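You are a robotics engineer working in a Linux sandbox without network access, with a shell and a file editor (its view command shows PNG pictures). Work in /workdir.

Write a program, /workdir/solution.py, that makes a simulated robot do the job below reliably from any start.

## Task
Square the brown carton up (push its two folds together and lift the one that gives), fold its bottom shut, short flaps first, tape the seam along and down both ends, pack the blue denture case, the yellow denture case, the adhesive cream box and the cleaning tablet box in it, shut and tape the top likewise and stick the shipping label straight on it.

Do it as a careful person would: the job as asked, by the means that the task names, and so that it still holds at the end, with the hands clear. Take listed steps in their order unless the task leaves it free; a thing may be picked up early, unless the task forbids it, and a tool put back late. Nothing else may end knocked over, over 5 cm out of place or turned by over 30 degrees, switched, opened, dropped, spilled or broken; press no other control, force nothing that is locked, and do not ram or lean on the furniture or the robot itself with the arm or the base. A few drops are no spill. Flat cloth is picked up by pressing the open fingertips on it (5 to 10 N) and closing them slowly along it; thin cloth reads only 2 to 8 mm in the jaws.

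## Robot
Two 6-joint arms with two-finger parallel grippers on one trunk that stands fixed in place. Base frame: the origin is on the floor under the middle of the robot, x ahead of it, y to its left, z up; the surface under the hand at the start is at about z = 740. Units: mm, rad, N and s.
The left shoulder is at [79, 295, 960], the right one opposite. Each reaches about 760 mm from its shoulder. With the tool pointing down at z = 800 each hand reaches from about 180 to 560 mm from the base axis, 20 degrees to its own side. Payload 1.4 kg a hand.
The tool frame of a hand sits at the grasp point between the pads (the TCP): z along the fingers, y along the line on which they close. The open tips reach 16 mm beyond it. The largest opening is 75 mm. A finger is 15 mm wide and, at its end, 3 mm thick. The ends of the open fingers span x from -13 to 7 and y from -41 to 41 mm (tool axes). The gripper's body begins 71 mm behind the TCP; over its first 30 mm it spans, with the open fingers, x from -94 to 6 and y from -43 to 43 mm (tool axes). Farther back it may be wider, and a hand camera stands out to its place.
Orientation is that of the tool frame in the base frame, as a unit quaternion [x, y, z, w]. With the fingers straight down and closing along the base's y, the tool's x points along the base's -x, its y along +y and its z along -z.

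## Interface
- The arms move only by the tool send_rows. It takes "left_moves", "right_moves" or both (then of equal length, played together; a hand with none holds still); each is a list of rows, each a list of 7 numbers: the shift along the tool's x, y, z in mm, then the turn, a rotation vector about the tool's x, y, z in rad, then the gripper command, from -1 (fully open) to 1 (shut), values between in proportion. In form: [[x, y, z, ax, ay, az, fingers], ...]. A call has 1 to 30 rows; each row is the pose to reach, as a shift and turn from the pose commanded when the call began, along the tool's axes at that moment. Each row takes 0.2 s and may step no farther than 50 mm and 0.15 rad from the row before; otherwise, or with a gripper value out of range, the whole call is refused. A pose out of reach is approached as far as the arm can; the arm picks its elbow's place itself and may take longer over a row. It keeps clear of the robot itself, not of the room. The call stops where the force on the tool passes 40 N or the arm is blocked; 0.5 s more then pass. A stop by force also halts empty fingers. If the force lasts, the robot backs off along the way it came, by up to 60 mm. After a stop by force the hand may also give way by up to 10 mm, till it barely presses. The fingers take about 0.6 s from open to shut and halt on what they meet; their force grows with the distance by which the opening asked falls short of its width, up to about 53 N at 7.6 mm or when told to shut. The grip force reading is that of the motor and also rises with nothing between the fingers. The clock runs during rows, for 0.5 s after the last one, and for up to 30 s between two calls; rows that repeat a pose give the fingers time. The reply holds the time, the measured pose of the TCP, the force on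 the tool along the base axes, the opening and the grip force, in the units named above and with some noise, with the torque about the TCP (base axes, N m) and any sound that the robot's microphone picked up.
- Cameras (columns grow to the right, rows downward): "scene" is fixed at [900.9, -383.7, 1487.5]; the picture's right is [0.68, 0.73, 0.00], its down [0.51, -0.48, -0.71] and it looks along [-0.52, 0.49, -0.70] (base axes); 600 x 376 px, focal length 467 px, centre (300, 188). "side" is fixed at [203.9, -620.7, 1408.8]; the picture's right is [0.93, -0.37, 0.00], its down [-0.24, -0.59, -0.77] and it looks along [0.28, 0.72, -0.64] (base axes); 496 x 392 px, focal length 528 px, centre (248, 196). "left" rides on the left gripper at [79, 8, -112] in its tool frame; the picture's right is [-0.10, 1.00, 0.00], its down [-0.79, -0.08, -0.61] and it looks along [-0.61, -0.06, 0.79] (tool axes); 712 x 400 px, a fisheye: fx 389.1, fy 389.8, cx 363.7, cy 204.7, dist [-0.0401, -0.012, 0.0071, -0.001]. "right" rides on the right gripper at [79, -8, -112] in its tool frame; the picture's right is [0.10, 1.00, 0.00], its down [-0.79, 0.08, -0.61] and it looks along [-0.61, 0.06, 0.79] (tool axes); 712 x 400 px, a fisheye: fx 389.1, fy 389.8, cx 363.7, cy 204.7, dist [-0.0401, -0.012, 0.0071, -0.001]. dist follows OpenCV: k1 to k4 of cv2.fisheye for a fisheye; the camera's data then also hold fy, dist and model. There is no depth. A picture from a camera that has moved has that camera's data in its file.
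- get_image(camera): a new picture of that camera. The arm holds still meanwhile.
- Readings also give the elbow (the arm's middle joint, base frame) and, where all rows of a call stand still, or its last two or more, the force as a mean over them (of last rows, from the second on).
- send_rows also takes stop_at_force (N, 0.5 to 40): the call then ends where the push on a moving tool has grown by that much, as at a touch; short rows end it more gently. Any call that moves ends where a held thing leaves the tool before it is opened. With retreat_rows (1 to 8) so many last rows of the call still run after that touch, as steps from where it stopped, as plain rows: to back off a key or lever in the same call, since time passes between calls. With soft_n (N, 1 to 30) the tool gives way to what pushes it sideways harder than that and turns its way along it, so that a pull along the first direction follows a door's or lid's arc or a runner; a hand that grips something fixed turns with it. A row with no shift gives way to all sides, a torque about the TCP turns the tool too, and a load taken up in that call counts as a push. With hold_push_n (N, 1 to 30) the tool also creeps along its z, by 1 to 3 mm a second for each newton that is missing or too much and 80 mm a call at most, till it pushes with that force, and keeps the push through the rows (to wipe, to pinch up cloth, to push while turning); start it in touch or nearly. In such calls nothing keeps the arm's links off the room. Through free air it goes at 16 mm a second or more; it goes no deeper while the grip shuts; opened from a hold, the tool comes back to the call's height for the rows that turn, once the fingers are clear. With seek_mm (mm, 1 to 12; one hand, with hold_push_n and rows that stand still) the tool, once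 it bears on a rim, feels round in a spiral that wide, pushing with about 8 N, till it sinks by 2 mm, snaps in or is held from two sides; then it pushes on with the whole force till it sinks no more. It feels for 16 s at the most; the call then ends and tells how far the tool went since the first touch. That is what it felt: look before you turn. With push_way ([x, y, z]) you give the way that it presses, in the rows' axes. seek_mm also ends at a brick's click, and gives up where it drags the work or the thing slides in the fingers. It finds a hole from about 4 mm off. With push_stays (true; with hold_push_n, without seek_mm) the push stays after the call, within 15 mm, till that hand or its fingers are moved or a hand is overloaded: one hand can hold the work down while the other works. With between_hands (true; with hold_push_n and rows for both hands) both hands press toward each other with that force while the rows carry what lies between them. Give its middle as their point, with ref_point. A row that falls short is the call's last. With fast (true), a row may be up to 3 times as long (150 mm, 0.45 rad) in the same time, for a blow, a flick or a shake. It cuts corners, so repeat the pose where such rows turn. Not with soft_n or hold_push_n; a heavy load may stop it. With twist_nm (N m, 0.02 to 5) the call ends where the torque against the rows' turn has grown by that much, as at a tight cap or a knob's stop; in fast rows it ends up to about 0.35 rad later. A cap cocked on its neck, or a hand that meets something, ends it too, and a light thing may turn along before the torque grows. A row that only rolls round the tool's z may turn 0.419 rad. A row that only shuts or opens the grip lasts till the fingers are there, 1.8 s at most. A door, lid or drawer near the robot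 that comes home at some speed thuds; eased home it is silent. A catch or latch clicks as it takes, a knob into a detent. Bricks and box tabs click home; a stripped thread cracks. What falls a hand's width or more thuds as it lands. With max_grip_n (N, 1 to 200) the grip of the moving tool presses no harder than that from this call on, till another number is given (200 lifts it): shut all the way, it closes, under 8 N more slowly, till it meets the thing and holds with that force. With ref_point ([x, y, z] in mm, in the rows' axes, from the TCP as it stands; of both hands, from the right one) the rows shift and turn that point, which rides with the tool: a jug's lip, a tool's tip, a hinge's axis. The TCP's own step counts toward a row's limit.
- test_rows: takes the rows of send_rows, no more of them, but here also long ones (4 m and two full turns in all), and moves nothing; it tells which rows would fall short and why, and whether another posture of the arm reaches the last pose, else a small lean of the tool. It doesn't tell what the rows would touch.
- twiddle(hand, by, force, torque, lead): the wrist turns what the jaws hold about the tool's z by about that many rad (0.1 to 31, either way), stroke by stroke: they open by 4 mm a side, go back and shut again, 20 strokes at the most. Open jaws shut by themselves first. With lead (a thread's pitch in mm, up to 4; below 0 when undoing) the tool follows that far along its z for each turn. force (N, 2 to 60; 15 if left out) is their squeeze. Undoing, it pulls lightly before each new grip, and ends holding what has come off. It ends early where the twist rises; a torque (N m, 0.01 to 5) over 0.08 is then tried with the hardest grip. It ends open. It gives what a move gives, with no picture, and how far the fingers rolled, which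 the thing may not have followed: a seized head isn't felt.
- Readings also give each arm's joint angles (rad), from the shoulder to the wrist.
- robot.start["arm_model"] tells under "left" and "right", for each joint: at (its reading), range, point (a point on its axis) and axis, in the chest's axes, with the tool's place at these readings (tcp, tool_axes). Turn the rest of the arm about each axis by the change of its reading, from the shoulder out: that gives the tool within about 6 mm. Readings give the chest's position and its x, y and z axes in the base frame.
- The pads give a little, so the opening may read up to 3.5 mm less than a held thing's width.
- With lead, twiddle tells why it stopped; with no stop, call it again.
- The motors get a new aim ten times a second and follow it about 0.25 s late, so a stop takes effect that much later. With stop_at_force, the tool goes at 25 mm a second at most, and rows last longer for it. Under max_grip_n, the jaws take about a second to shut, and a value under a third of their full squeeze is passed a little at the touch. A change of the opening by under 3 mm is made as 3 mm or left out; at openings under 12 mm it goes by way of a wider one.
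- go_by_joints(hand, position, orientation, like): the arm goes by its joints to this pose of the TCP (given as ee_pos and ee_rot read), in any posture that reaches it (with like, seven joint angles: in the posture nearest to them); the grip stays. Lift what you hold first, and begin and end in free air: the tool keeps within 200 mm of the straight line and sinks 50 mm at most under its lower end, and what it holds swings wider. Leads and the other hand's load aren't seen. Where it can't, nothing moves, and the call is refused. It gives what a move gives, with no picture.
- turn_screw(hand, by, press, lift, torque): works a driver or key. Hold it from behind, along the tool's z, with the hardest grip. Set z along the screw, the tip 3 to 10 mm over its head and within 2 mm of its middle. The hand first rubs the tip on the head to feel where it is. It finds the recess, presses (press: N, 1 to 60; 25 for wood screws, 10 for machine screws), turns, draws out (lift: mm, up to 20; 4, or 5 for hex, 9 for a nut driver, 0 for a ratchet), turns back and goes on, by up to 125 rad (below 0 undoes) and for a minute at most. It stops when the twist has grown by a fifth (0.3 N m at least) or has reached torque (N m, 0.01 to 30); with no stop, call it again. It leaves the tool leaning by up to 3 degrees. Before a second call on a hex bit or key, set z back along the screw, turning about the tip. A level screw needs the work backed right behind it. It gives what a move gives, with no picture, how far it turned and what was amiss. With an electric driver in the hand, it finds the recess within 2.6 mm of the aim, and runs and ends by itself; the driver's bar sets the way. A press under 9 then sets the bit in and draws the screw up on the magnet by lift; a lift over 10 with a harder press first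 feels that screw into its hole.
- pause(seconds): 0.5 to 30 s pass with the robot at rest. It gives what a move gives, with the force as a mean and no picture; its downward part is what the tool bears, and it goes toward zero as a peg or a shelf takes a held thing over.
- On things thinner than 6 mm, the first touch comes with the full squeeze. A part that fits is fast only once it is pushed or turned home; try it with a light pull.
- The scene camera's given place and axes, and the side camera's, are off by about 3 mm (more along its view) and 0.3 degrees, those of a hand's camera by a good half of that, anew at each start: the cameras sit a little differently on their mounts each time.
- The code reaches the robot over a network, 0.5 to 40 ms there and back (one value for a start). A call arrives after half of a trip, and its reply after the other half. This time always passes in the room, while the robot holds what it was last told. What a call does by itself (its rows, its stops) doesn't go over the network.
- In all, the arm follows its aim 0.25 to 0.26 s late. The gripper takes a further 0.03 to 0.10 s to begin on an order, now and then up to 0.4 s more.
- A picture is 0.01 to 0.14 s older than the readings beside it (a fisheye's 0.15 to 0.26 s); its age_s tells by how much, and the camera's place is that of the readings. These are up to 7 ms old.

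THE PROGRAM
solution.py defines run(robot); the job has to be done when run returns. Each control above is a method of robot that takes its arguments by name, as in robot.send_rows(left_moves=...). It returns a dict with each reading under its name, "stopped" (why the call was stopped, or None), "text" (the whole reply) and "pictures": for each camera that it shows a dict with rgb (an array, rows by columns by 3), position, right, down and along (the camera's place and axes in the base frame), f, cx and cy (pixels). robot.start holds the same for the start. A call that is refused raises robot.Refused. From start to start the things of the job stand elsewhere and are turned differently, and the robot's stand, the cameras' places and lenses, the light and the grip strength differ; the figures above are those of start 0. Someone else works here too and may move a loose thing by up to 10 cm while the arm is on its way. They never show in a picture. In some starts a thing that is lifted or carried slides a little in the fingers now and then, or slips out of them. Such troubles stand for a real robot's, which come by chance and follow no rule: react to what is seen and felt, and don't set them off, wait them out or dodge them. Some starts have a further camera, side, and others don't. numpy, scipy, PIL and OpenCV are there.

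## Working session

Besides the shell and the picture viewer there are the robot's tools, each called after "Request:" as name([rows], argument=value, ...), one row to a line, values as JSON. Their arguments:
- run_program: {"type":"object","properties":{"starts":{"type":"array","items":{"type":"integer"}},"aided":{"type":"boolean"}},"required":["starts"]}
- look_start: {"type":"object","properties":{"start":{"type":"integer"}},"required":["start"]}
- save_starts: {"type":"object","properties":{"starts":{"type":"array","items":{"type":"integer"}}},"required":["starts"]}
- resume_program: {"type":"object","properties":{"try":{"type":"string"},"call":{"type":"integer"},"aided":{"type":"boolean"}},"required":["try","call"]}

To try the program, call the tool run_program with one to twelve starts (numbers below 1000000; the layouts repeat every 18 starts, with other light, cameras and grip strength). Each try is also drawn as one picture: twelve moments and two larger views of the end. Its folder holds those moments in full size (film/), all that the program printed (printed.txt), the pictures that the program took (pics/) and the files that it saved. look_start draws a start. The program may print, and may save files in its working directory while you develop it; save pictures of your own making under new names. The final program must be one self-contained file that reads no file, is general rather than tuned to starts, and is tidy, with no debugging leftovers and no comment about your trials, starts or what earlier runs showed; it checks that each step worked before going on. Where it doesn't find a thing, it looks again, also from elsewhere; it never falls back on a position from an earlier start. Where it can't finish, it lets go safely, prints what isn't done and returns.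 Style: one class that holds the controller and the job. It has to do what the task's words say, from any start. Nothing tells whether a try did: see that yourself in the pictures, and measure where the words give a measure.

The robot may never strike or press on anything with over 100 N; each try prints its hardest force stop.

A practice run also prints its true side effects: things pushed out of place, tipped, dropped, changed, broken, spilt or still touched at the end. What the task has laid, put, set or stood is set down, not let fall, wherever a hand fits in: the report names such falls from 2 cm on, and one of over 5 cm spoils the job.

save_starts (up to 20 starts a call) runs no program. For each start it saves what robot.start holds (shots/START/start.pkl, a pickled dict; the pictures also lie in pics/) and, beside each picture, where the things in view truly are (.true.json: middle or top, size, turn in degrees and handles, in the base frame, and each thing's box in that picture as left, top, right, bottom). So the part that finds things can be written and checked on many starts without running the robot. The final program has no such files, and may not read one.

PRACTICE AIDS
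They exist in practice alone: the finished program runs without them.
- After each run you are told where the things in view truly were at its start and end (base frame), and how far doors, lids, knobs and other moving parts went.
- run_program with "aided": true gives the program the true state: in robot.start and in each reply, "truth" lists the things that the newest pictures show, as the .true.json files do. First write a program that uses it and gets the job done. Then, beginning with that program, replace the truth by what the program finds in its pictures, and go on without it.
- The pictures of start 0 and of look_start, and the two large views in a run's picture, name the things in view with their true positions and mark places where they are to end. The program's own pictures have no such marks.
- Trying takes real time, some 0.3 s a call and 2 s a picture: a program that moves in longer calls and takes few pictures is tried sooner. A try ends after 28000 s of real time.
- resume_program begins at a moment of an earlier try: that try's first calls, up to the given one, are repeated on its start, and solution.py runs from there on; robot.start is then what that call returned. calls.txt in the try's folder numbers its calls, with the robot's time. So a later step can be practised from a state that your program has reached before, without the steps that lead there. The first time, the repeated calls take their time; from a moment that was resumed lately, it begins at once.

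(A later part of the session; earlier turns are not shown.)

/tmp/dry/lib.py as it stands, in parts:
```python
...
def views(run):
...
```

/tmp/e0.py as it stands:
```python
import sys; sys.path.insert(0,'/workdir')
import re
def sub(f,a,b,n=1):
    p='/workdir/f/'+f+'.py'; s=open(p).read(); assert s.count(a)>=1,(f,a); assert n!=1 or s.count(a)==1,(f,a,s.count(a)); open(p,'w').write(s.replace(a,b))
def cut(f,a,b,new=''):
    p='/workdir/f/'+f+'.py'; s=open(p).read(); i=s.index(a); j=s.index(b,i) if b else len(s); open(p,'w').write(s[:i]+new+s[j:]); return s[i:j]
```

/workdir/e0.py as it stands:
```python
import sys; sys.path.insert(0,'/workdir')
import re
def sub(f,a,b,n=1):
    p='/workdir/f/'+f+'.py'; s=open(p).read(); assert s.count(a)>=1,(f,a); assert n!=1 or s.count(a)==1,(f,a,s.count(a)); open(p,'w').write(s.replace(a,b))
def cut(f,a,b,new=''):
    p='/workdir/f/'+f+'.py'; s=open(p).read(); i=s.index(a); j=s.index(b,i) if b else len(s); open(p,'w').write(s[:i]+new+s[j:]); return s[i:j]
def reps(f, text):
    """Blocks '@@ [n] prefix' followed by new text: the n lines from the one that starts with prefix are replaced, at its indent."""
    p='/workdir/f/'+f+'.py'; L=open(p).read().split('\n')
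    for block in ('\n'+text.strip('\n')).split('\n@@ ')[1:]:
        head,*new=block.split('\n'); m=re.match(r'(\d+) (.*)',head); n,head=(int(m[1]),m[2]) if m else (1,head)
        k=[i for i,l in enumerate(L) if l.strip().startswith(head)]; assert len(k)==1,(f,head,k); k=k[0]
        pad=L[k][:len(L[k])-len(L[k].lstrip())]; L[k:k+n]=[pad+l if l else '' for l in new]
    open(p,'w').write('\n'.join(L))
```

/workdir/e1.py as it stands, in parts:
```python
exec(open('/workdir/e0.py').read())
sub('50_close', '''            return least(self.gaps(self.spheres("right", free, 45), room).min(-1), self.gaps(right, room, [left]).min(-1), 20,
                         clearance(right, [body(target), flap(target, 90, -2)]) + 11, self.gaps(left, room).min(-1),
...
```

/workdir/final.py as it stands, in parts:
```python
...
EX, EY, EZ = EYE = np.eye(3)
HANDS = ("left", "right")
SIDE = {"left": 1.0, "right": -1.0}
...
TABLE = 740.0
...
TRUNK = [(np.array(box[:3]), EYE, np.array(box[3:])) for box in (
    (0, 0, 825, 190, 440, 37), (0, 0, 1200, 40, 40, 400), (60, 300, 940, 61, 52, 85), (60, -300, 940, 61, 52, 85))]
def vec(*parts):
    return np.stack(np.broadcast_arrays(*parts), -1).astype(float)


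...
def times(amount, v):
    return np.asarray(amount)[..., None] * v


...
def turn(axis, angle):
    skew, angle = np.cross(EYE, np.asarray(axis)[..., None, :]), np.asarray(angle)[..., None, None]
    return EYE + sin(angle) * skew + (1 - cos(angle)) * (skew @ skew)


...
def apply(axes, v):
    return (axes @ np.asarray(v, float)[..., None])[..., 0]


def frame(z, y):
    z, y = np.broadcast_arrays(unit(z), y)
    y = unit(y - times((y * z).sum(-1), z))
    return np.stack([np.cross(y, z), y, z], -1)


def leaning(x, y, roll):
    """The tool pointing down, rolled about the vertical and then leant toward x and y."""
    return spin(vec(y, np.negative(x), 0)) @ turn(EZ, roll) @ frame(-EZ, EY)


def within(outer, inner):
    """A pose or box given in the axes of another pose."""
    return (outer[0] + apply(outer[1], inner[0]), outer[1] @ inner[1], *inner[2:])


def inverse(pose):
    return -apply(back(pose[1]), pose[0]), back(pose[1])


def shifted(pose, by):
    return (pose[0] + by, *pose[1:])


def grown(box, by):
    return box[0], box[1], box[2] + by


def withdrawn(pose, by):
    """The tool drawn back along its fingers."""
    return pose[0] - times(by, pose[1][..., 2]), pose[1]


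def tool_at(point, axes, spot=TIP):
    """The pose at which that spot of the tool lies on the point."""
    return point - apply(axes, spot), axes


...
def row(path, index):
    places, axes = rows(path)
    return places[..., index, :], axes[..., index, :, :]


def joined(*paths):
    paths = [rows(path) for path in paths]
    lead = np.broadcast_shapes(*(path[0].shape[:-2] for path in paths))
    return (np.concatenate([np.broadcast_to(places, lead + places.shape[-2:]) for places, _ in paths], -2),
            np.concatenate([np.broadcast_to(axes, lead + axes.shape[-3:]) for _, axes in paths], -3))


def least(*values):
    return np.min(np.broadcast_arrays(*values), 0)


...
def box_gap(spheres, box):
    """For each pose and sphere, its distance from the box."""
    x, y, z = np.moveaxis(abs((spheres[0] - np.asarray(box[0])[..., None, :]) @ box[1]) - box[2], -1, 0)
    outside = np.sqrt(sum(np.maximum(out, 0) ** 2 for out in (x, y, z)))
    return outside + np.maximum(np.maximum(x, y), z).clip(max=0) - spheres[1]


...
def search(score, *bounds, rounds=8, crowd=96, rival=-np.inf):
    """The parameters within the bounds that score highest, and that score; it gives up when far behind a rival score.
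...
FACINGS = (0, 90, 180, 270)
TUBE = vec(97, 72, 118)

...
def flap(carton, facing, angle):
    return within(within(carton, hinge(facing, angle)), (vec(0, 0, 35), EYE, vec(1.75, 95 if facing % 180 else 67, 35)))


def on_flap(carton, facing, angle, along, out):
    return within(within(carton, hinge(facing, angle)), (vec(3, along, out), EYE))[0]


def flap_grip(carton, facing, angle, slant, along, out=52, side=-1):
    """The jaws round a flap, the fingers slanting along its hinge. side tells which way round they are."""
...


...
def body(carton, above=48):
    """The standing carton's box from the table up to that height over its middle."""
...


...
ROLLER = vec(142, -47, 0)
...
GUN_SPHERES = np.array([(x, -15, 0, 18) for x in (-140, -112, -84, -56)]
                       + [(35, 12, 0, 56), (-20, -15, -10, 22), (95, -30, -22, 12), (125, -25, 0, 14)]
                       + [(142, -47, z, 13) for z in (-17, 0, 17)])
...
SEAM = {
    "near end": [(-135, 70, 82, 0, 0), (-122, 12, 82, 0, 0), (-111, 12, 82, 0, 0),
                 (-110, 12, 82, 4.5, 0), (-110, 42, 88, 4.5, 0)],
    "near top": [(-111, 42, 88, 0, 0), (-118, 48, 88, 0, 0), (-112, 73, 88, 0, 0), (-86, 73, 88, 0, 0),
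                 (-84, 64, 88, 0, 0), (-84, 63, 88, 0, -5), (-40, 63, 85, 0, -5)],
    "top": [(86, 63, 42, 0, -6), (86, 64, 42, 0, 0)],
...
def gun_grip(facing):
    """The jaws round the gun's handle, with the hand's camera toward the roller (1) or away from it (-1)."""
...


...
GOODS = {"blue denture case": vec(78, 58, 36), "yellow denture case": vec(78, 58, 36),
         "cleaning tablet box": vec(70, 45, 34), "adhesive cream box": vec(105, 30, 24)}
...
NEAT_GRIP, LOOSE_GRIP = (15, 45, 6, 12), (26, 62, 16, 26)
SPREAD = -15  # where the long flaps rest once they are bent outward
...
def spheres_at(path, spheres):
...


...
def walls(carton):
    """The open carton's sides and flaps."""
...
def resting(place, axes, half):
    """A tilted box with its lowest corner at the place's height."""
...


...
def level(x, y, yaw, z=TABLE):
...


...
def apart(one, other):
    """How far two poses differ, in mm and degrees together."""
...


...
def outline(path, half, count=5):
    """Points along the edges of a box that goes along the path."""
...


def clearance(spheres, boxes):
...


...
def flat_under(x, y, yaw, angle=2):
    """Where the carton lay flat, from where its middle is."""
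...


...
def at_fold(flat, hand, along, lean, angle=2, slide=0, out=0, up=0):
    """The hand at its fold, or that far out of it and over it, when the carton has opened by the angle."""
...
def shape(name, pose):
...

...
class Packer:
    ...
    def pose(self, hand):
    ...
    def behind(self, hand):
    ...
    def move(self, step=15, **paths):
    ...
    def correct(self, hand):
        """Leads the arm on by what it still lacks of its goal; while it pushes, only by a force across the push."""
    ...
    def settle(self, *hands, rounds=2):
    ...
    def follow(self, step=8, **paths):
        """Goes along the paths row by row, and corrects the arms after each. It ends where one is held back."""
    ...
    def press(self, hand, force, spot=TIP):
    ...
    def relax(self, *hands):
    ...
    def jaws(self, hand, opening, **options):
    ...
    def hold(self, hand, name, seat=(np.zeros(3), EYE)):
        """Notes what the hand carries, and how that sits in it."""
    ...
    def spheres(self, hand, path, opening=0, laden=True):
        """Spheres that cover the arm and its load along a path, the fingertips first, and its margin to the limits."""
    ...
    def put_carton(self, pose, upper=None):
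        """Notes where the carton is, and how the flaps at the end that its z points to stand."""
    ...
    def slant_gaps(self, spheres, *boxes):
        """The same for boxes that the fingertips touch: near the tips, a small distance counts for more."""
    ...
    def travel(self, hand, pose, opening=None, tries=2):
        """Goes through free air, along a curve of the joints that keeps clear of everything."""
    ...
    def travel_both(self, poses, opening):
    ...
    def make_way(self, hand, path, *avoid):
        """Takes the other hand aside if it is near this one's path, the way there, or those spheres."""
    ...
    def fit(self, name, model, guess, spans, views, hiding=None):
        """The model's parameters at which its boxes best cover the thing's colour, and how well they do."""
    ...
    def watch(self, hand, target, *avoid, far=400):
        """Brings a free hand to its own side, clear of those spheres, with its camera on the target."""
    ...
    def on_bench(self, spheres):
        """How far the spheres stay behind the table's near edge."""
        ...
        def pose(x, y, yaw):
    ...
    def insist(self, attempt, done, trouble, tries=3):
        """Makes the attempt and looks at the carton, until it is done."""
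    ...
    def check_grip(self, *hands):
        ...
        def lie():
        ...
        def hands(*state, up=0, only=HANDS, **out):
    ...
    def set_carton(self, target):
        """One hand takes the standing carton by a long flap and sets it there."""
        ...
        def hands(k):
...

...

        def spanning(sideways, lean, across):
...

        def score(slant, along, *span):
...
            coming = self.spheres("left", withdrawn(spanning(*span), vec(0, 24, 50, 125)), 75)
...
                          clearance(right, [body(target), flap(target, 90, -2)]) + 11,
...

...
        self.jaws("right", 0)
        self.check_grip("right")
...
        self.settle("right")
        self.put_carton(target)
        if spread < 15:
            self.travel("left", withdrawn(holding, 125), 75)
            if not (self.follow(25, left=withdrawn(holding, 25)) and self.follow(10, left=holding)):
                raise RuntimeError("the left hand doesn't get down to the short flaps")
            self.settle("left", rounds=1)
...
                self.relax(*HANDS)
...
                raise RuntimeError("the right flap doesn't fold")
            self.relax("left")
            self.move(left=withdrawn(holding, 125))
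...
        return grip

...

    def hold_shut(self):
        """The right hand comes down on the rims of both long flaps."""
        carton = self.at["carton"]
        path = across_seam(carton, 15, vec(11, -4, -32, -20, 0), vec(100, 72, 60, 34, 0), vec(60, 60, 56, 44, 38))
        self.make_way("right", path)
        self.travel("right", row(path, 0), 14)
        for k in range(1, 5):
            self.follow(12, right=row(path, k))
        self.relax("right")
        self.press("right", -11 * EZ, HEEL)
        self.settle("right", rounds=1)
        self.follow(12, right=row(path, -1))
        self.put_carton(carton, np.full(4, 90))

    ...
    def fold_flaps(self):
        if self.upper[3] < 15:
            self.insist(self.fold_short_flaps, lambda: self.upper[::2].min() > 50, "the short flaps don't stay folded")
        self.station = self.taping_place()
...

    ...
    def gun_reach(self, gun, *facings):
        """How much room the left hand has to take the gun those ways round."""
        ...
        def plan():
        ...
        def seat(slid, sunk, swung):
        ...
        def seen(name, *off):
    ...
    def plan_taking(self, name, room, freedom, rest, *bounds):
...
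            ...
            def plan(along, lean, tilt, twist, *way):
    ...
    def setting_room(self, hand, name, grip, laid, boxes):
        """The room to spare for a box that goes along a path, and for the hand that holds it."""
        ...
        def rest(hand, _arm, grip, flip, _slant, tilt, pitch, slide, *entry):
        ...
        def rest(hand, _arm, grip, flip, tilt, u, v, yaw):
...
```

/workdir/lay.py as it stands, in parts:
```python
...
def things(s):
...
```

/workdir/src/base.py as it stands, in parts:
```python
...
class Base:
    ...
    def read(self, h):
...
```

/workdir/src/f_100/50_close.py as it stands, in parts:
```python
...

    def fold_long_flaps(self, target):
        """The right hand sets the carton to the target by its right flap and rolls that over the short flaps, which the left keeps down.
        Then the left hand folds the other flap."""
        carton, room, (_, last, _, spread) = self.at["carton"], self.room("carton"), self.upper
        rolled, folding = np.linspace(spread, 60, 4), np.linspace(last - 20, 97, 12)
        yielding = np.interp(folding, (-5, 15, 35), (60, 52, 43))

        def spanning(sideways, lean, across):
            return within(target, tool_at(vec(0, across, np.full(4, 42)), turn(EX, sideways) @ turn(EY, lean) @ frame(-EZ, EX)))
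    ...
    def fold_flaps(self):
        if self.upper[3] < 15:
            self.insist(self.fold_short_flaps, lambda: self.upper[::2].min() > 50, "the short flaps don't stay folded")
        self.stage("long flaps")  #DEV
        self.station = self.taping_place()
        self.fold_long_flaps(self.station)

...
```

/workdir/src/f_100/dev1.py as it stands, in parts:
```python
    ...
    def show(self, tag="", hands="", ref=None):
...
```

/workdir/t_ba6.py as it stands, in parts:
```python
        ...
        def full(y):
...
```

```bash
cd /workdir && cat > /tmp/e3.py <<'E'
exec(open('/workdir/e0.py').read())
reps('40_square', r'''
@@ """Where the fingertips take
"""Where the fingertips take the two folds, to where the carton is slid while flat, how far it is slid when
half open, and how the hands lean."""
@@ path = joined(at_fold(flat
path = joined(at_fold(flat, hand, along, lean, first, out=vec(12, -10)),
              at_fold(place, hand, along, lean, vec(first, 60, 138), slide * vec(0, 1, 1)))
@@ 3 return least(*gaps, 12) +
open_room = least(clearance(upright, TRUNK[:1]), clearance(slid, room) - 10, 8)
flat_room = least(clearance(outline(shifted(place, 20 * EZ), vec(118, 165, 0), 9), room), 0)
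off = abs(vec(along, ahead, yaw, slide, *leans) - (0, 0, 0, usual, 10, -30, 20, 20))
cost = off @ (0.12, 0.25, 0.5, 0.15, 0.2, 0.6, 0.2, 0.6)
return least(*gaps, 12) + open_room + least(hoisting, 0) * 0.6 + flat_room / 2 - cost[:, 0]
@@ self.travel_both({hand: at_fold
above = {hand: at_fold(flat, hand, along, leans[hand], lie()[3], out=25, up=50) for hand in HANDS}
self.travel_both(above, 0)
@@ 2 # The left fingertips stand
# Each hand goes by its own camera. The left one stands a little off its fold, till the carton is slid up to it.
fits = [self.fit("carton", flat_panels, lie(), (12, 12, 0, 0), [view])[0] for view in views[:2]]
flats = {hand: within(flat_under(*found), (10 * EY, EYE)) for hand, found in zip(HANDS, fits)}
@@ return {hand: at_fold(flats
return {hand: at_fold(flats[hand], hand, along, leans[hand], *state, up=up + raised.get(hand, 0), **out)
        for hand in only}
@@ 2 touching = {hand: tool_at
def on_table(hand, axes):
    point = within(flats[hand], (vec(along, 180 * SIDE[hand] - 10, 0), EYE))[0]
    return tool_at(point, axes, vec(7, 3 * SIDE[hand], 16))

touching = {hand: on_table(hand, pose[1]) for hand, pose in hands(only=HANDS[:1 + (first == 2)]).items()}
@@ """The hand, and its path, that takes
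"""The hand, and its path, that takes the lying carton by its uppermost bottom flap and stands it on end."""
@@ tilt, drawn, lift =
tilt, drawn, lift = np.array([(0, 0, 0), (15, 0, 0), (30, 0.1, 6), (44, 0.55, 15),
                              (57, 1, 15), (68, 1, 6), (79, 1, 3), (90, 1, 1)]).T
@@ 4 entering, sides =
entering = self.spheres(hand, row(path, [0, 1]), 75)
spare = least(self.gaps(self.spheres(hand, path, 20), room).min(-1),
              clearance(entering, room + [flap(carton, facing, 0) for facing in (0, 180)]) + 8,
              clearance(outline(row(tube, slice(2, None)), TUBE), room) + 18,
              self.on_bench(outline(row(tube, [-1]), TUBE, 2)) + 15, 30)
cost = bend / 3 + abs(slant) / 10 + abs(along) / 6 + abs(last - 86 - 0.65 * bend) / 4 + abs(ahead) / 15
return spare - cost[:, 0]
''')
sub('40_square','vec(97, 72, 118)','TUBE'); sub('50_close','vec(97, 72, 118)','TUBE')
reps('50_close', r'''
@@ share, lift, out =
share, lift, out = np.array([(0, 0, 110), (0, 0, 52), (0, 4, 52), (0.33, 4, 52),
                             (0.67, 4, 52), (1, 4, 52), (1, 0, 52), (1, 0, 115)]).T
@@ 2 return least(self.gaps(spheres, room).min(-1), clearance(spheres, map
short_flaps = map(flap, [way] * 2, FACINGS[::2], self.upper[::2])
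spare = least(self.gaps(spheres, room).min(-1), clearance(spheres, short_flaps) + 10, 25)
return spare - (abs(slant) / 8 + abs(along) / 4)[:, 0]
@@ self.insist(lambda: self.set_carton
self.insist(lambda: self.set_carton(target), lambda: apart(self.at["carton"], target) < 25,
            "the carton doesn't get to its place")
@@ return flap_grip(carton, 90 * SIDE
angles = vec(first[hand], first[hand], -42, SPREAD, SPREAD)
return flap_grip(carton, 90 * SIDE[hand], angles, slant, along, vec(105, 52, 52, 52, 110), side)
@@ carton, room, facing =
carton, facing = self.at["carton"], {"left": 0, "right": 180}
room = self.room("carton") + self.things["carton"][2::2]
@@ return tool_at(on_flap(carton, facing[hand]
axes = leaning(x + share * dx + (out - 60).clip(0) / 3, y + share * dy, roll)
return tool_at(on_flap(carton, facing[hand], folding, 0, out), axes)
@@ gaps = least(self.gaps(spheres, room), self.slant_gaps
flaps = [flap(carton, end, folding.clip(-5)) for end in (0, 180)]
gaps = least(self.gaps(spheres, room), self.slant_gaps(spheres, *flaps), 18)
''')
cut('50_close','    def fold_long_flaps','    def hold_shut','''    def roll_right_flap(self, target):
        """The right hand sets the carton to the target by its right flap, and rolls that over the short flaps while
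        the left hand keeps them down. Gives its grip, which it keeps."""
        carton, room, (_, other, _, spread) = self.at["carton"], self.room("carton"), self.upper
        rolled = np.linspace(spread, 60, 4)

        def spanning(sideways, lean, across):
            axes = turn(EX, sideways) @ turn(EY, lean) @ frame(-EZ, EX)
            return within(target, tool_at(vec(0, across, np.full(4, 42)), axes))

        def score(slant, along, *span):
            free = joined(flap_grip(carton, -90, spread, slant, along, vec(100, 52)),
                          flap_grip(target, -90, 44, slant, along, vec(52, 115)))
            right = self.spheres("right", flap_grip(target, -90, rolled, slant, along), 4)
            left = self.spheres("left", spanning(*span), 75)
            coming = self.spheres("left", withdrawn(spanning(*span), vec(0, 24, 50, 125)), 75)
            spare = least(self.gaps(self.spheres("right", free, 45), room).min(-1),
                          self.gaps(right, room, [left]).min(-1), self.gaps(coming, room).min(-1),
                          clearance(right, [body(target), flap(target, 90, -2)]) + 11,
                          clearance(coming, [flap(target, 90, other)]) + 5,
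                          clearance(left, [flap(target, -90, rolled)]) + 5, 20)
            return spare - (abs(along / 20) + abs(span[0] + 29) / 6 + abs(span[1] / 3) + abs(span[2] / 20))[:, 0]

        way, _ = search(score, (50, 84), (-76, -35), (-37, 10), (-4, 4), (0, 40))
        say("long", way, search.best)  #DEV
        grip, holding = way[:2], row(spanning(*way[2:]), 0)
        taking, rolling = flap_grip(carton, -90, spread, *grip, vec(100, 52)), flap_grip(target, -90, rolled, *grip)
        self.make_way("right", joined(row(taking, 0), row(rolling, 0)))
        self.travel("right", row(taking, 0), 45)
        self.follow(20, right=row(taking, 1))
        self.jaws("right", 0)
        self.check_grip("right")
        self.show("gripped", "r", carton)  #DEV
        self.move(10, right=shifted(joined(self.goal["right"], row(rolling, [0, 0])), times(vec(3, 3, 0), EZ)))
        self.settle("right")
        self.show("set", "r", target)  #DEV
        self.put_carton(target)
        if spread < 15:
            self.travel("left", withdrawn(holding, 125), 75)
            if not (self.follow(25, left=withdrawn(holding, 25)) and self.follow(10, left=holding)):
                raise RuntimeError("the left hand doesn't get down to the short flaps")
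            self.settle("left", rounds=1)
            self.show("shorts", "l", target)  #DEV
            if not self.follow(16, left=holding, right=row(rolling, [1, 2, 3])):
                self.relax(*HANDS)
                self.move(right=row(rolling, 0))
                raise RuntimeError("the right flap doesn't fold")
            self.show("roll", "lr", target)  #DEV
            self.relax("left")
            self.move(left=withdrawn(holding, 125))
        self.put_carton(target, (80, other, 80, 60))
        return grip

    def fold_left_flap(self, grip):
        """The left hand pushes the last flap over, while the right, in that grip on its own flap, holds against it."""
        carton, room, first = self.at["carton"], self.room("carton"), self.upper[1]
        folding = np.linspace(first - 20, 97, 12)
        yielding = flap_grip(carton, -90, np.interp(folding, (-5, 15, 35), (60, 52, 43)), *grip)

        def pushing(along, x, y, roll, dx, dy):
            share = np.linspace(0, 1, 12)
            return tool_at(on_flap(carton, 90, folding, along, 52), leaning(x + share * dx, y + share * dy, roll))

        def score(*way):
            left, right = self.spheres("left", pushing(*way)), self.spheres("right", yielding, 4)
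            pushed = flap(carton, 90, folding.clip(first - 5))
            gaps = least(self.gaps(left, room, [right]), self.slant_gaps(left, pushed), 18)
            return gaps.min(-1) - (abs(way[0]) / 10 + np.hypot(*way[1:3]) / 6 + np.hypot(*way[4:]) / 30)[:, 0]

        way, _ = search(score, (-70, 0), (-40, 60), (-60, 60), (-180, 180), (-30, 30), (-30, 30))
        say("second", way, search.best)  #DEV
        path = pushing(*way)
        self.travel("left", shifted(row(path, 0), carton[1] @ vec(0, 20, 50)), 0)
        self.follow(30, left=shifted(row(path, 0), 15 * carton[1][:, 1]))
        self.show("outside", "lr", carton)  #DEV
        for k, angle in enumerate(folding):
            force = np.clip((angle - first) / 3, 0, 5.7) * flap(carton, 90, angle)[1][:, 0]
            self.press("left", -force)
            self.press("right", force * (1, 1, 0))
            self.move(20, left=row(path, k), right=row(yielding, k))
            self.correct("left")
            self.show("push %d" % angle, "lr", carton)  #DEV
            if self.behind("right") > 30:
                self.relax(*HANDS)
                self.move(left=row(path, np.arange(k, -1, -1)), right=row(yielding, k))
                raise RuntimeError("the left flap doesn't fold")
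        self.relax("right")
        self.jaws("right", 25)
        self.move(right=flap_grip(carton, -90, vec(40, 25), *grip, 115))
        self.show("both", "lr", carton)  #DEV
        self.relax("left")
        self.move(left=joined(row(path, [10, 8, 6]), shifted(row(path, 6), 70 * EZ)))
        self.put_carton(carton, (80, 52, 80, 32))

''')
sub('50_close','self.fold_long_flaps(self.station)','self.fold_left_flap(self.roll_right_flap(self.station))')
reps('55_turn', r'''
@@ 3 spots = {hand: vec(-behind
paths = {}
for hand, (lean, aim, sweep) in zip(HANDS, (ways[:3], ways[3:])):
    spot = vec(-behind, SIDE[hand] * (73.5 + off), -5 * axes[2, 2])
    paths[hand] = tool_at(path[0] + apply(path[2] @ turn(EY, 90 * share), spot),
                          path[2] @ turn(EY, aim + sweep * share) @ turn(EX, SIDE[hand] * lean))
return paths
@@ 2 return (least(gaps, 26)
off = abs(vec(*way) - (380, place[1], first, 38, *(47, 0, 75) * 2))
cost = off @ (0.07, 0.07, 0.2, 0.5, *(0.1, 0, 0.3) * 2)
return (least(gaps, 26) / 2 + 2.5 * least(gaps, 7)).sum(-1) - cramped - cost[:, 0]
''')
reps('60_gun', r'''
@@ self.hold("left", "gun", shifted
high = (self.pose("left")[0] - self.goal["left"][0]) * EZ
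self.hold("left", "gun", shifted(inverse(gun_grip(facing)), high))
@@ 2 """Sees with the hand's own
"""Sees with the hand's own camera how far the gun has slid in the jaws, and with the other's how its roller
has swung. Tells whether it sits well enough for taping."""
@@ fits = (self.fit("tape"
fits = (self.fit("tape", lambda swung: seen("tape", slid, 0, swung), [guess], [span], other, [])
        for guess, span in ((0, 7), (-19, 12)))
@@ 2 return least(self.gun_reach(gun, 1, -1)
spare = least(self.gun_reach(gun, 1, -1), clearance(laid, self.room("gun")),
              self.on_bench(spheres_at(gun, GUN_SPHERES[3:])), 15)
aside = ((laid[0] - self.bench[0]) @ self.bench[1][:, 1]).min((-1, -2))
return spare + aside / 10
@@ return least(self.gaps(self.spheres("left", within(gun
arm = self.spheres("left", within(gun, gun_grip(1)), laden=False)
return least(self.gaps(arm, room).min(-1), clearance(spheres_at(gun, GUN_SPHERES), room))
@@ 3 self.heard = ""
self.heard, roller = "", within(self.seat["left"], (ROLLER, EYE))[0]
for *where, along, up in SEAM[part]:
    self.press("left", self.at["carton"][1] @ vec(along, 0, up), roller)
@@ 2 felt = within(inverse
reached = within(inverse(self.at["carton"]), (self.point("left", self.push["left"][1]), EYE))[0]
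shoved = np.clip(reached[0] - SEAM["near end"][-1][0], 0, 12)
self.put_carton(within(self.at["carton"], (shoved * EX, EYE)))
''')
reps('70_pack', r'''
@@ 2 """The best way to pick a box
"""The best way to pick a box up, with that freedom of the grip, and to do the rest. rest gives its room to
spare, its liking and its paths. Gives the room to spare, the hand, its opening, its path, and rest's paths."""
@@ 3 own = least(self.gaps(arm, room
own = least(self.gaps(arm, room, table=TABLE - 5).min(-1) - 3,
            3 * box_gap(arm, box)[:, 1:3].min((-1, -2)) - 9, 12)
spare, liking, *more = rest(hand, arm, grip, flip, tilt, *way)
cost = abs(along) / 8 + abs(lean) / 20 + abs(tilt) / 4 + abs(twist) / 6
return own + spare + liking - cost[:, 0], least(own, spare), path, *more
@@ 2 rival = max([-10]
rival, grips = max([-10] + [other[0] for other in plans]), [(-most, most) for most in freedom]
way, best = search(lambda *way: plan(*way)[0], *grips, *bounds, crowd=64, rounds=16, rival=rival)
@@ return least(3 * self.gaps(arm, boxes
return least(3 * self.gaps(arm, boxes, table=TABLE - 5).min(-1) - 3,
             clearance(outline(laid, GOODS[name] / 2, 2), boxes) + 4, 12)
@@ return self.plan_taking(name, self.room(name), (15
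bounds = (-27, 27), (-10, 10), (-play, play), (-50, 50), (-30, 30)
return self.plan_taking(name, self.room(name), NEAT_GRIP, rest, *bounds)
@@ 4 laid = resting(within
places = within(self.bench, (vec(u, v, vec(2, 60)), EYE))[0]
laid = resting(places, turn(EZ, yaw + flip) @ turn(EX, tilt / 2), half)
above = laid[0][:, :1], leaning(0, 0, yaw + vec(0, 180))
ease = np.max([self.gaps(self.spheres(either, above, 75), room, table=0) for either in HANDS], (0, 2))
spare = least(self.setting_room(hand, name, grip, laid, [grown(box, 12) for box in room]),
              self.on_bench(outline(laid, half, 2)))
return spare, least(ease, 25), within(laid, grip), laid
@@ """A place for the open carton
"""A place for the open carton that leaves a hand room to take that box, and lets it reach in."""
@@ return spare, reach - 10
cost = np.hypot(x - 340, y - 50) / 15 + abs(yaw - 39) / 4 + apart(place, self.at["carton"]) / 15
return spare, reach - 10 - cost[:, 0], place
@@ return row(self.plan_taking
bounds = (290, 480), (-160, 300), (10, 70)
return row(self.plan_taking(name, self.room(name, "carton"), LOOSE_GRIP, rest, *bounds)[-1], 0)
@@ 2 """The way into the carton if
"""The way into the carton if it has the needed room, else perhaps one to a better place; and which of them
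it is. The carton is moved first where that helps."""
@@ if not (self.follow(30, **{hand
down = self.follow(30, **{hand: row(setting, upper[::-1])}) and self.move(9, **{hand: row(setting, 0)})
if not down or self.behind(hand) > 22 - 2 * needed:
@@ place, quality = self.fit(name, lambda
def model(*place):
    return shape(name, within(self.at["carton"], pose(*place)))

place, quality = self.fit(name, model, (x, y, yaw), (45, 35, 40), views, walls(self.at["carton"]))
''')
reps('80_label', r'''
@@ """How much room the right hand has to peel
"""How much room the right hand has to peel the label off and lay it on the carton, less the grip's cost."""
@@ spare = least(self.gaps(taking
spare = least(self.gaps(taking, room + [grown(body(carton, 50), 2)]).min(-1),
              self.gaps(laying, room).min(-1), 20)
@@ return self.fit("label"
def model(*off):
    return shape("label", within(pose, level(*off, 0)))

return self.fit("label", model, (0, 0, 0), (20, 20, 12), views, [])
@@ self.watch("right", spot[0]
dabbing = shifted(self.goal["left"], times(vec(0, -75), spot[1][:, 0]))
self.watch("right", spot[0], self.spheres("left", dabbing))
@@ return least(self.gaps(self.spheres("left", touching
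gaps = self.gaps(self.spheres("left", touching(*lean)), room, still)
return least(gaps.min(-1), 25) - np.hypot(*lean[:2])[:, 0] / 3
''')
reps('85_job', r'''
@@ """Does a step of the job
"""Does a step of the job, after a trouble anew from what is seen. Gives the first trouble if it fails."""
@@ 5 steps = {"finding
steps = {
    "finding the things": self.get_bearings,
    "squaring the carton": self.square_up,
    "laying the tape gun ready": self.ready_gun,
    "standing the carton on end": self.stand_up,
    "nothing": lambda: None,  #DEV
    "shutting and taping its bottom": self.close_end,
    "turning it over": self.turn_over,
    "packing it": self.pack,
    "shutting and taping its top": self.close_end,
    "sticking the label on": self.stick_label,
}
''')
E
python3 /tmp/e3.py && ./final.sh && awk 'length>120{print FILENAME":"FNR": "$0}' final.py; export OMP_NUM_THREADS=1 OPENBLAS_NUM_THREADS=1; (python3 replay.py final.py runs/100_start285 & python3 replay.py final.py runs/100_start279; wait)
```

```text
  2197  13672 113262 final.pyTraceback (most recent call last):
  File "<stdin>", line 2, in <module>
    return compile(source, filename, mode, flags,
                   _feature_version=feature_version, optimize=optimize)
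  File "<unknown>", line 693
    self.hold(hand, None)
IndentationError: unexpected indent
Traceback (most recent call last):
  File "/workdir/replay.py", line 31, in <module>
    spec = importlib.util.spec_from_file_location('build', path); m = importlib.util.module_from_spec(spec); spec.loader.exec_module(m)
                                                                                                             ~~~~~~~~~~~~~~~~~~~~~~~^^^
  File "/workdir/final.py", line 693
    self.hold(hand, None)
IndentationError: unexpected indent
Traceback (most recent call last):
  File "/workdir/replay.py", line 31, in <module>
    spec = importlib.util.spec_from_file_location('build', path); m = importlib.util.module_from_spec(spec); spec.loader.exec_module(m)
                                                                                                             ~~~~~~~~~~~~~~~~~~~~~~~^^^
  File "/workdir/final.py", line 693
    self.hold(hand, None)
IndentationError: unexpected indent
```

```bash
cd /workdir; grep -n "self.hold(hand, None)" -B25 -A6 f/20_arm.py | head -80; cat final.sh
```

```text
7-        self.robot, self.now = robot, robot.start
8-        self.home = {hand: self.angles(hand) for hand in HANDS}
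9-        # How the arms and cameras are off from what they read.
10-        self.error = {hand: arm_error(hand, self.home[hand]) for hand in HANDS}
11-        self.mount = {hand: within(inverse(chain(hand, self.home[hand])[0]), camera_pose(self.now["pictures"][hand]))
12-                      for hand in HANDS}
13-        self.offset = {camera: np.zeros(3) for camera in self.now["pictures"] if camera not in HANDS}
14-        if NOSIDE: self.offset.pop("side", 0)  #DEV
15-        self.grey = {}
16-        # Each hand's last command, and the true pose that it aims at.
17-        self.sent = {hand: self.reading(hand) for hand in HANDS}
18-        self.goal = {hand: self.pose(hand) for hand in HANDS}
19-        self.opening = {hand: min(self.now[hand + "_opening"], 75) for hand in HANDS}
20-        # What leads the command past the goal: corrections, the joints' friction, a push, and a force across that.
21-        self.bias = {hand: np.zeros(6) for hand in HANDS}
22-        self.drag = {hand: np.zeros(6) for hand in HANDS}
23-        self.push = {hand: (np.zeros(3), TIP) for hand in HANDS}
24-        self.rub = {hand: np.zeros(3) for hand in HANDS}
25-        self.held, self.seat, self.carried, self.weight = {}, {}, {}, {}
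26-        # The things' poses and boxes; what is in and on the carton, its flaps' angles, and how far it is out of square.
27-        self.at, self.things = {}, {}
28-        self.load, self.upper, self.lower, self.shear = {}, np.zeros(4), np.zeros(4), -88
29-        self.maybe = []  # how else the carton may lie, if the last move failed
30-        self.bench = self.station = level(420, 110, 0)
31-        self.gun_home, self.higher, self.heard = None, 1, ""
32:            self.hold(hand, None)
33-
34-    # The arms
35-
36-    def call(self, name, **arguments):
37-        self.now = {**self.now, **getattr(self.robot, name)(**arguments)}
38-        self.heard += "".join(line for line in self.now["text"].splitlines() if line.startswith("heard"))
--
167-
168-    def jaws(self, hand, opening, **options):
169-        self.opening[hand] = opening
170-        self.send({hand: row(self.goal[hand], [0] * 5)}, **options)
171-        return self.now[hand + "_opening"]
172-
173-    def hold(self, hand, name, seat=(np.zeros(3), EYE)):
174-        """Notes what the hand carries, and how that sits in it."""
175-        self.held[hand], self.seat[hand], self.things[name] = name, seat, []
176-        self.carried[hand] = np.c_[spheres_at(seat, BULKS[name])]
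177-        self.weight[hand] = GUN_WEIGHT * (name == "gun") * EZ, within(seat, (18 * EX, EYE))[0]
178-
179-    def grips(self, hand):
180-        return self.now[hand + "_opening"] > 12
181-
182-    def holding(self, hand, path):
183-        """The tool's path that takes what it carries along that path."""
184-        return within(path, inverse(self.seat[hand]))
185-
186-    def lay(self, hand, pose):
187-        """Sets what the hand carries down on the table."""
188-        name, grip = self.held[hand], self.holding(hand, pose)
189-        way = shifted(grip, vec(*way_out(name, pose), vec(70, 62, 4)))
190-        self.travel(hand, row(way, 0))
191-        self.follow(15, **{hand: row(way, [1, 2])})
192:        self.hold(hand, None)
193-        self.relax(hand)
194-        self.move(5, **{hand: grip})
195-        self.jaws(hand, min(self.now[hand + "_opening"] + 34, 75), max_grip_n=200)
196-        self.move(**{hand: withdrawn(grip, 70)})
197-        self.put(name, pose)
198-
#!/bin/bash
cd /workdir; cat f/0*.py f/1*.py f/2*.py f/[3-8]*.py | grep -v '#DEV' > final.py; printf '\n\ndef run(robot):\n    Packer(robot).work()\n' >> final.py; wc final.py
python3 - <<'P'
import ast,re,collections
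s=open('/workdir/final.py').read(); t=ast.parse(s)
names=collections.Counter(re.findall(r'[A-Za-z_]\w*',s))
for n in ast.walk(t):
    if isinstance(n,ast.FunctionDef) and names[n.name]<2: print('unused',n.name)
loads={n.id for n in ast.walk(t) if isinstance(n,ast.Name) and isinstance(n.ctx,ast.Load)}|{n.attr for n in ast.walk(t) if isinstance(n,ast.Attribute) and isinstance(n.ctx,ast.Load)}
for n in ast.walk(t):
    if isinstance(n,ast.FunctionDef):
        if n.name not in loads: print('never loaded',n.name)
        L={m.id for m in ast.walk(n) if isinstance(m,ast.Name) and isinstance(m.ctx,ast.Load)}
        S={m.id for m in ast.walk(n) if isinstance(m,ast.Name) and isinstance(m.ctx,ast.Store)}|{a.arg for a in n.args.args}
        if S-L-{'_','self'}: print(n.name,n.lineno,S-L-{'_','self'})
for n in t.body:
    if isinstance(n,ast.Assign):
        for m in ast.walk(n):
            if isinstance(m,ast.Name) and isinstance(m.ctx,ast.Store) and m.id not in loads: print('unused const',m.id)
print('longest',sorted(map(len,s.split('\n')))[-10:], sum(len(l)>140 for l in s.split('\n')), sum(len(l)>120 for l in s.split('\n')))
P
```

```bash
cd /workdir; sed -i '32i\        for hand in HANDS:' f/20_arm.py; ./final.sh; awk 'length>120{print FILENAME": "FNR": "$0}' final.py; ls runs | grep ^100; cat replay.py
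```

```text
  2198  13676 113289 final.py
unused __init__
never loaded __init__
rest 1939 {'_slant', '_arm'}
rest 1953 {'_arm'}
rest 1968 {'_tilt'}
longest [119, 119, 120, 120, 120, 120, 120, 120, 120, 120] 0 0
100_start270
100_start271
100_start273
100_start274
100_start277
100_start278
100_start279
100_start282
100_start283
100_start285
100_start286
100_start287
"""replay.py module run_folder : plays the recorded replies to a build and tells where its calls first differ."""
import sys, pickle, importlib.util, os, numpy as np, cv2
def records(d):
    with open(d + '/rec.pkl', 'rb') as f:
        while True:
            try: name, a, out = pickle.load(f)
            except EOFError: return
            if isinstance(out, dict) and out.get('pictures'):
                out['pictures'] = {c: {**p, 'rgb': cv2.imdecode(p['rgb'], 1)} for c, p in out['pictures'].items()}
            yield name, a, out
class Differs(BaseException): pass
class Replay:
    class Refused(Exception): pass
    def __init__(s, d, tol=0.05):
        s.it, s.n, s.worst, s.tol = records(d), 0, 0, tol; s.start = next(s.it)[2]
    def __getattr__(s, name):
        def f(**a):
            was, b, out = next(s.it, (None, {}, None)); s.n += 1
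            if was != name or set(a) != set(b): raise Differs(s.n, name, was)
            for k in a:
                if isinstance(a[k], str): d = 9 * (a[k] != b[k])
                else: d = abs(np.subtract(a[k], b[k])).max() if np.shape(a[k]) == np.shape(b[k]) else 99
                s.worst = max(s.worst, d)
                if d > s.tol: raise Differs(s.n, name, k, d)
            if isinstance(out, str): raise s.Refused(out)
            return out
        return f
if __name__ == '__main__':
    path, d = map(os.path.abspath, sys.argv[1:3]); os.chdir(d)
    if 'views.pkl' in open(path).read() and os.path.exists('views.pkl'): os.remove('views.pkl')
    spec = importlib.util.spec_from_file_location('build', path); m = importlib.util.module_from_spec(spec); spec.loader.exec_module(m)
    m.Packer.peek = lambda *a: None; r = Replay(d)
    if hasattr(m, 'EVER'): m.EVER.update({n: dict(centre=np.zeros(3), tilt=0) for n in m.GOODS})
    try: m.run(r); print(d[-12:], 'same', r.n, 'calls, worst %.1g' % r.worst, 'left', len(list(r.it)))
    except Differs as e:
        import traceback; print(d[-12:], 'DIFFERS', e.args, [f.name + ':%d' % f.lineno for f in traceback.extract_tb(e.__traceback__)][3:])
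```

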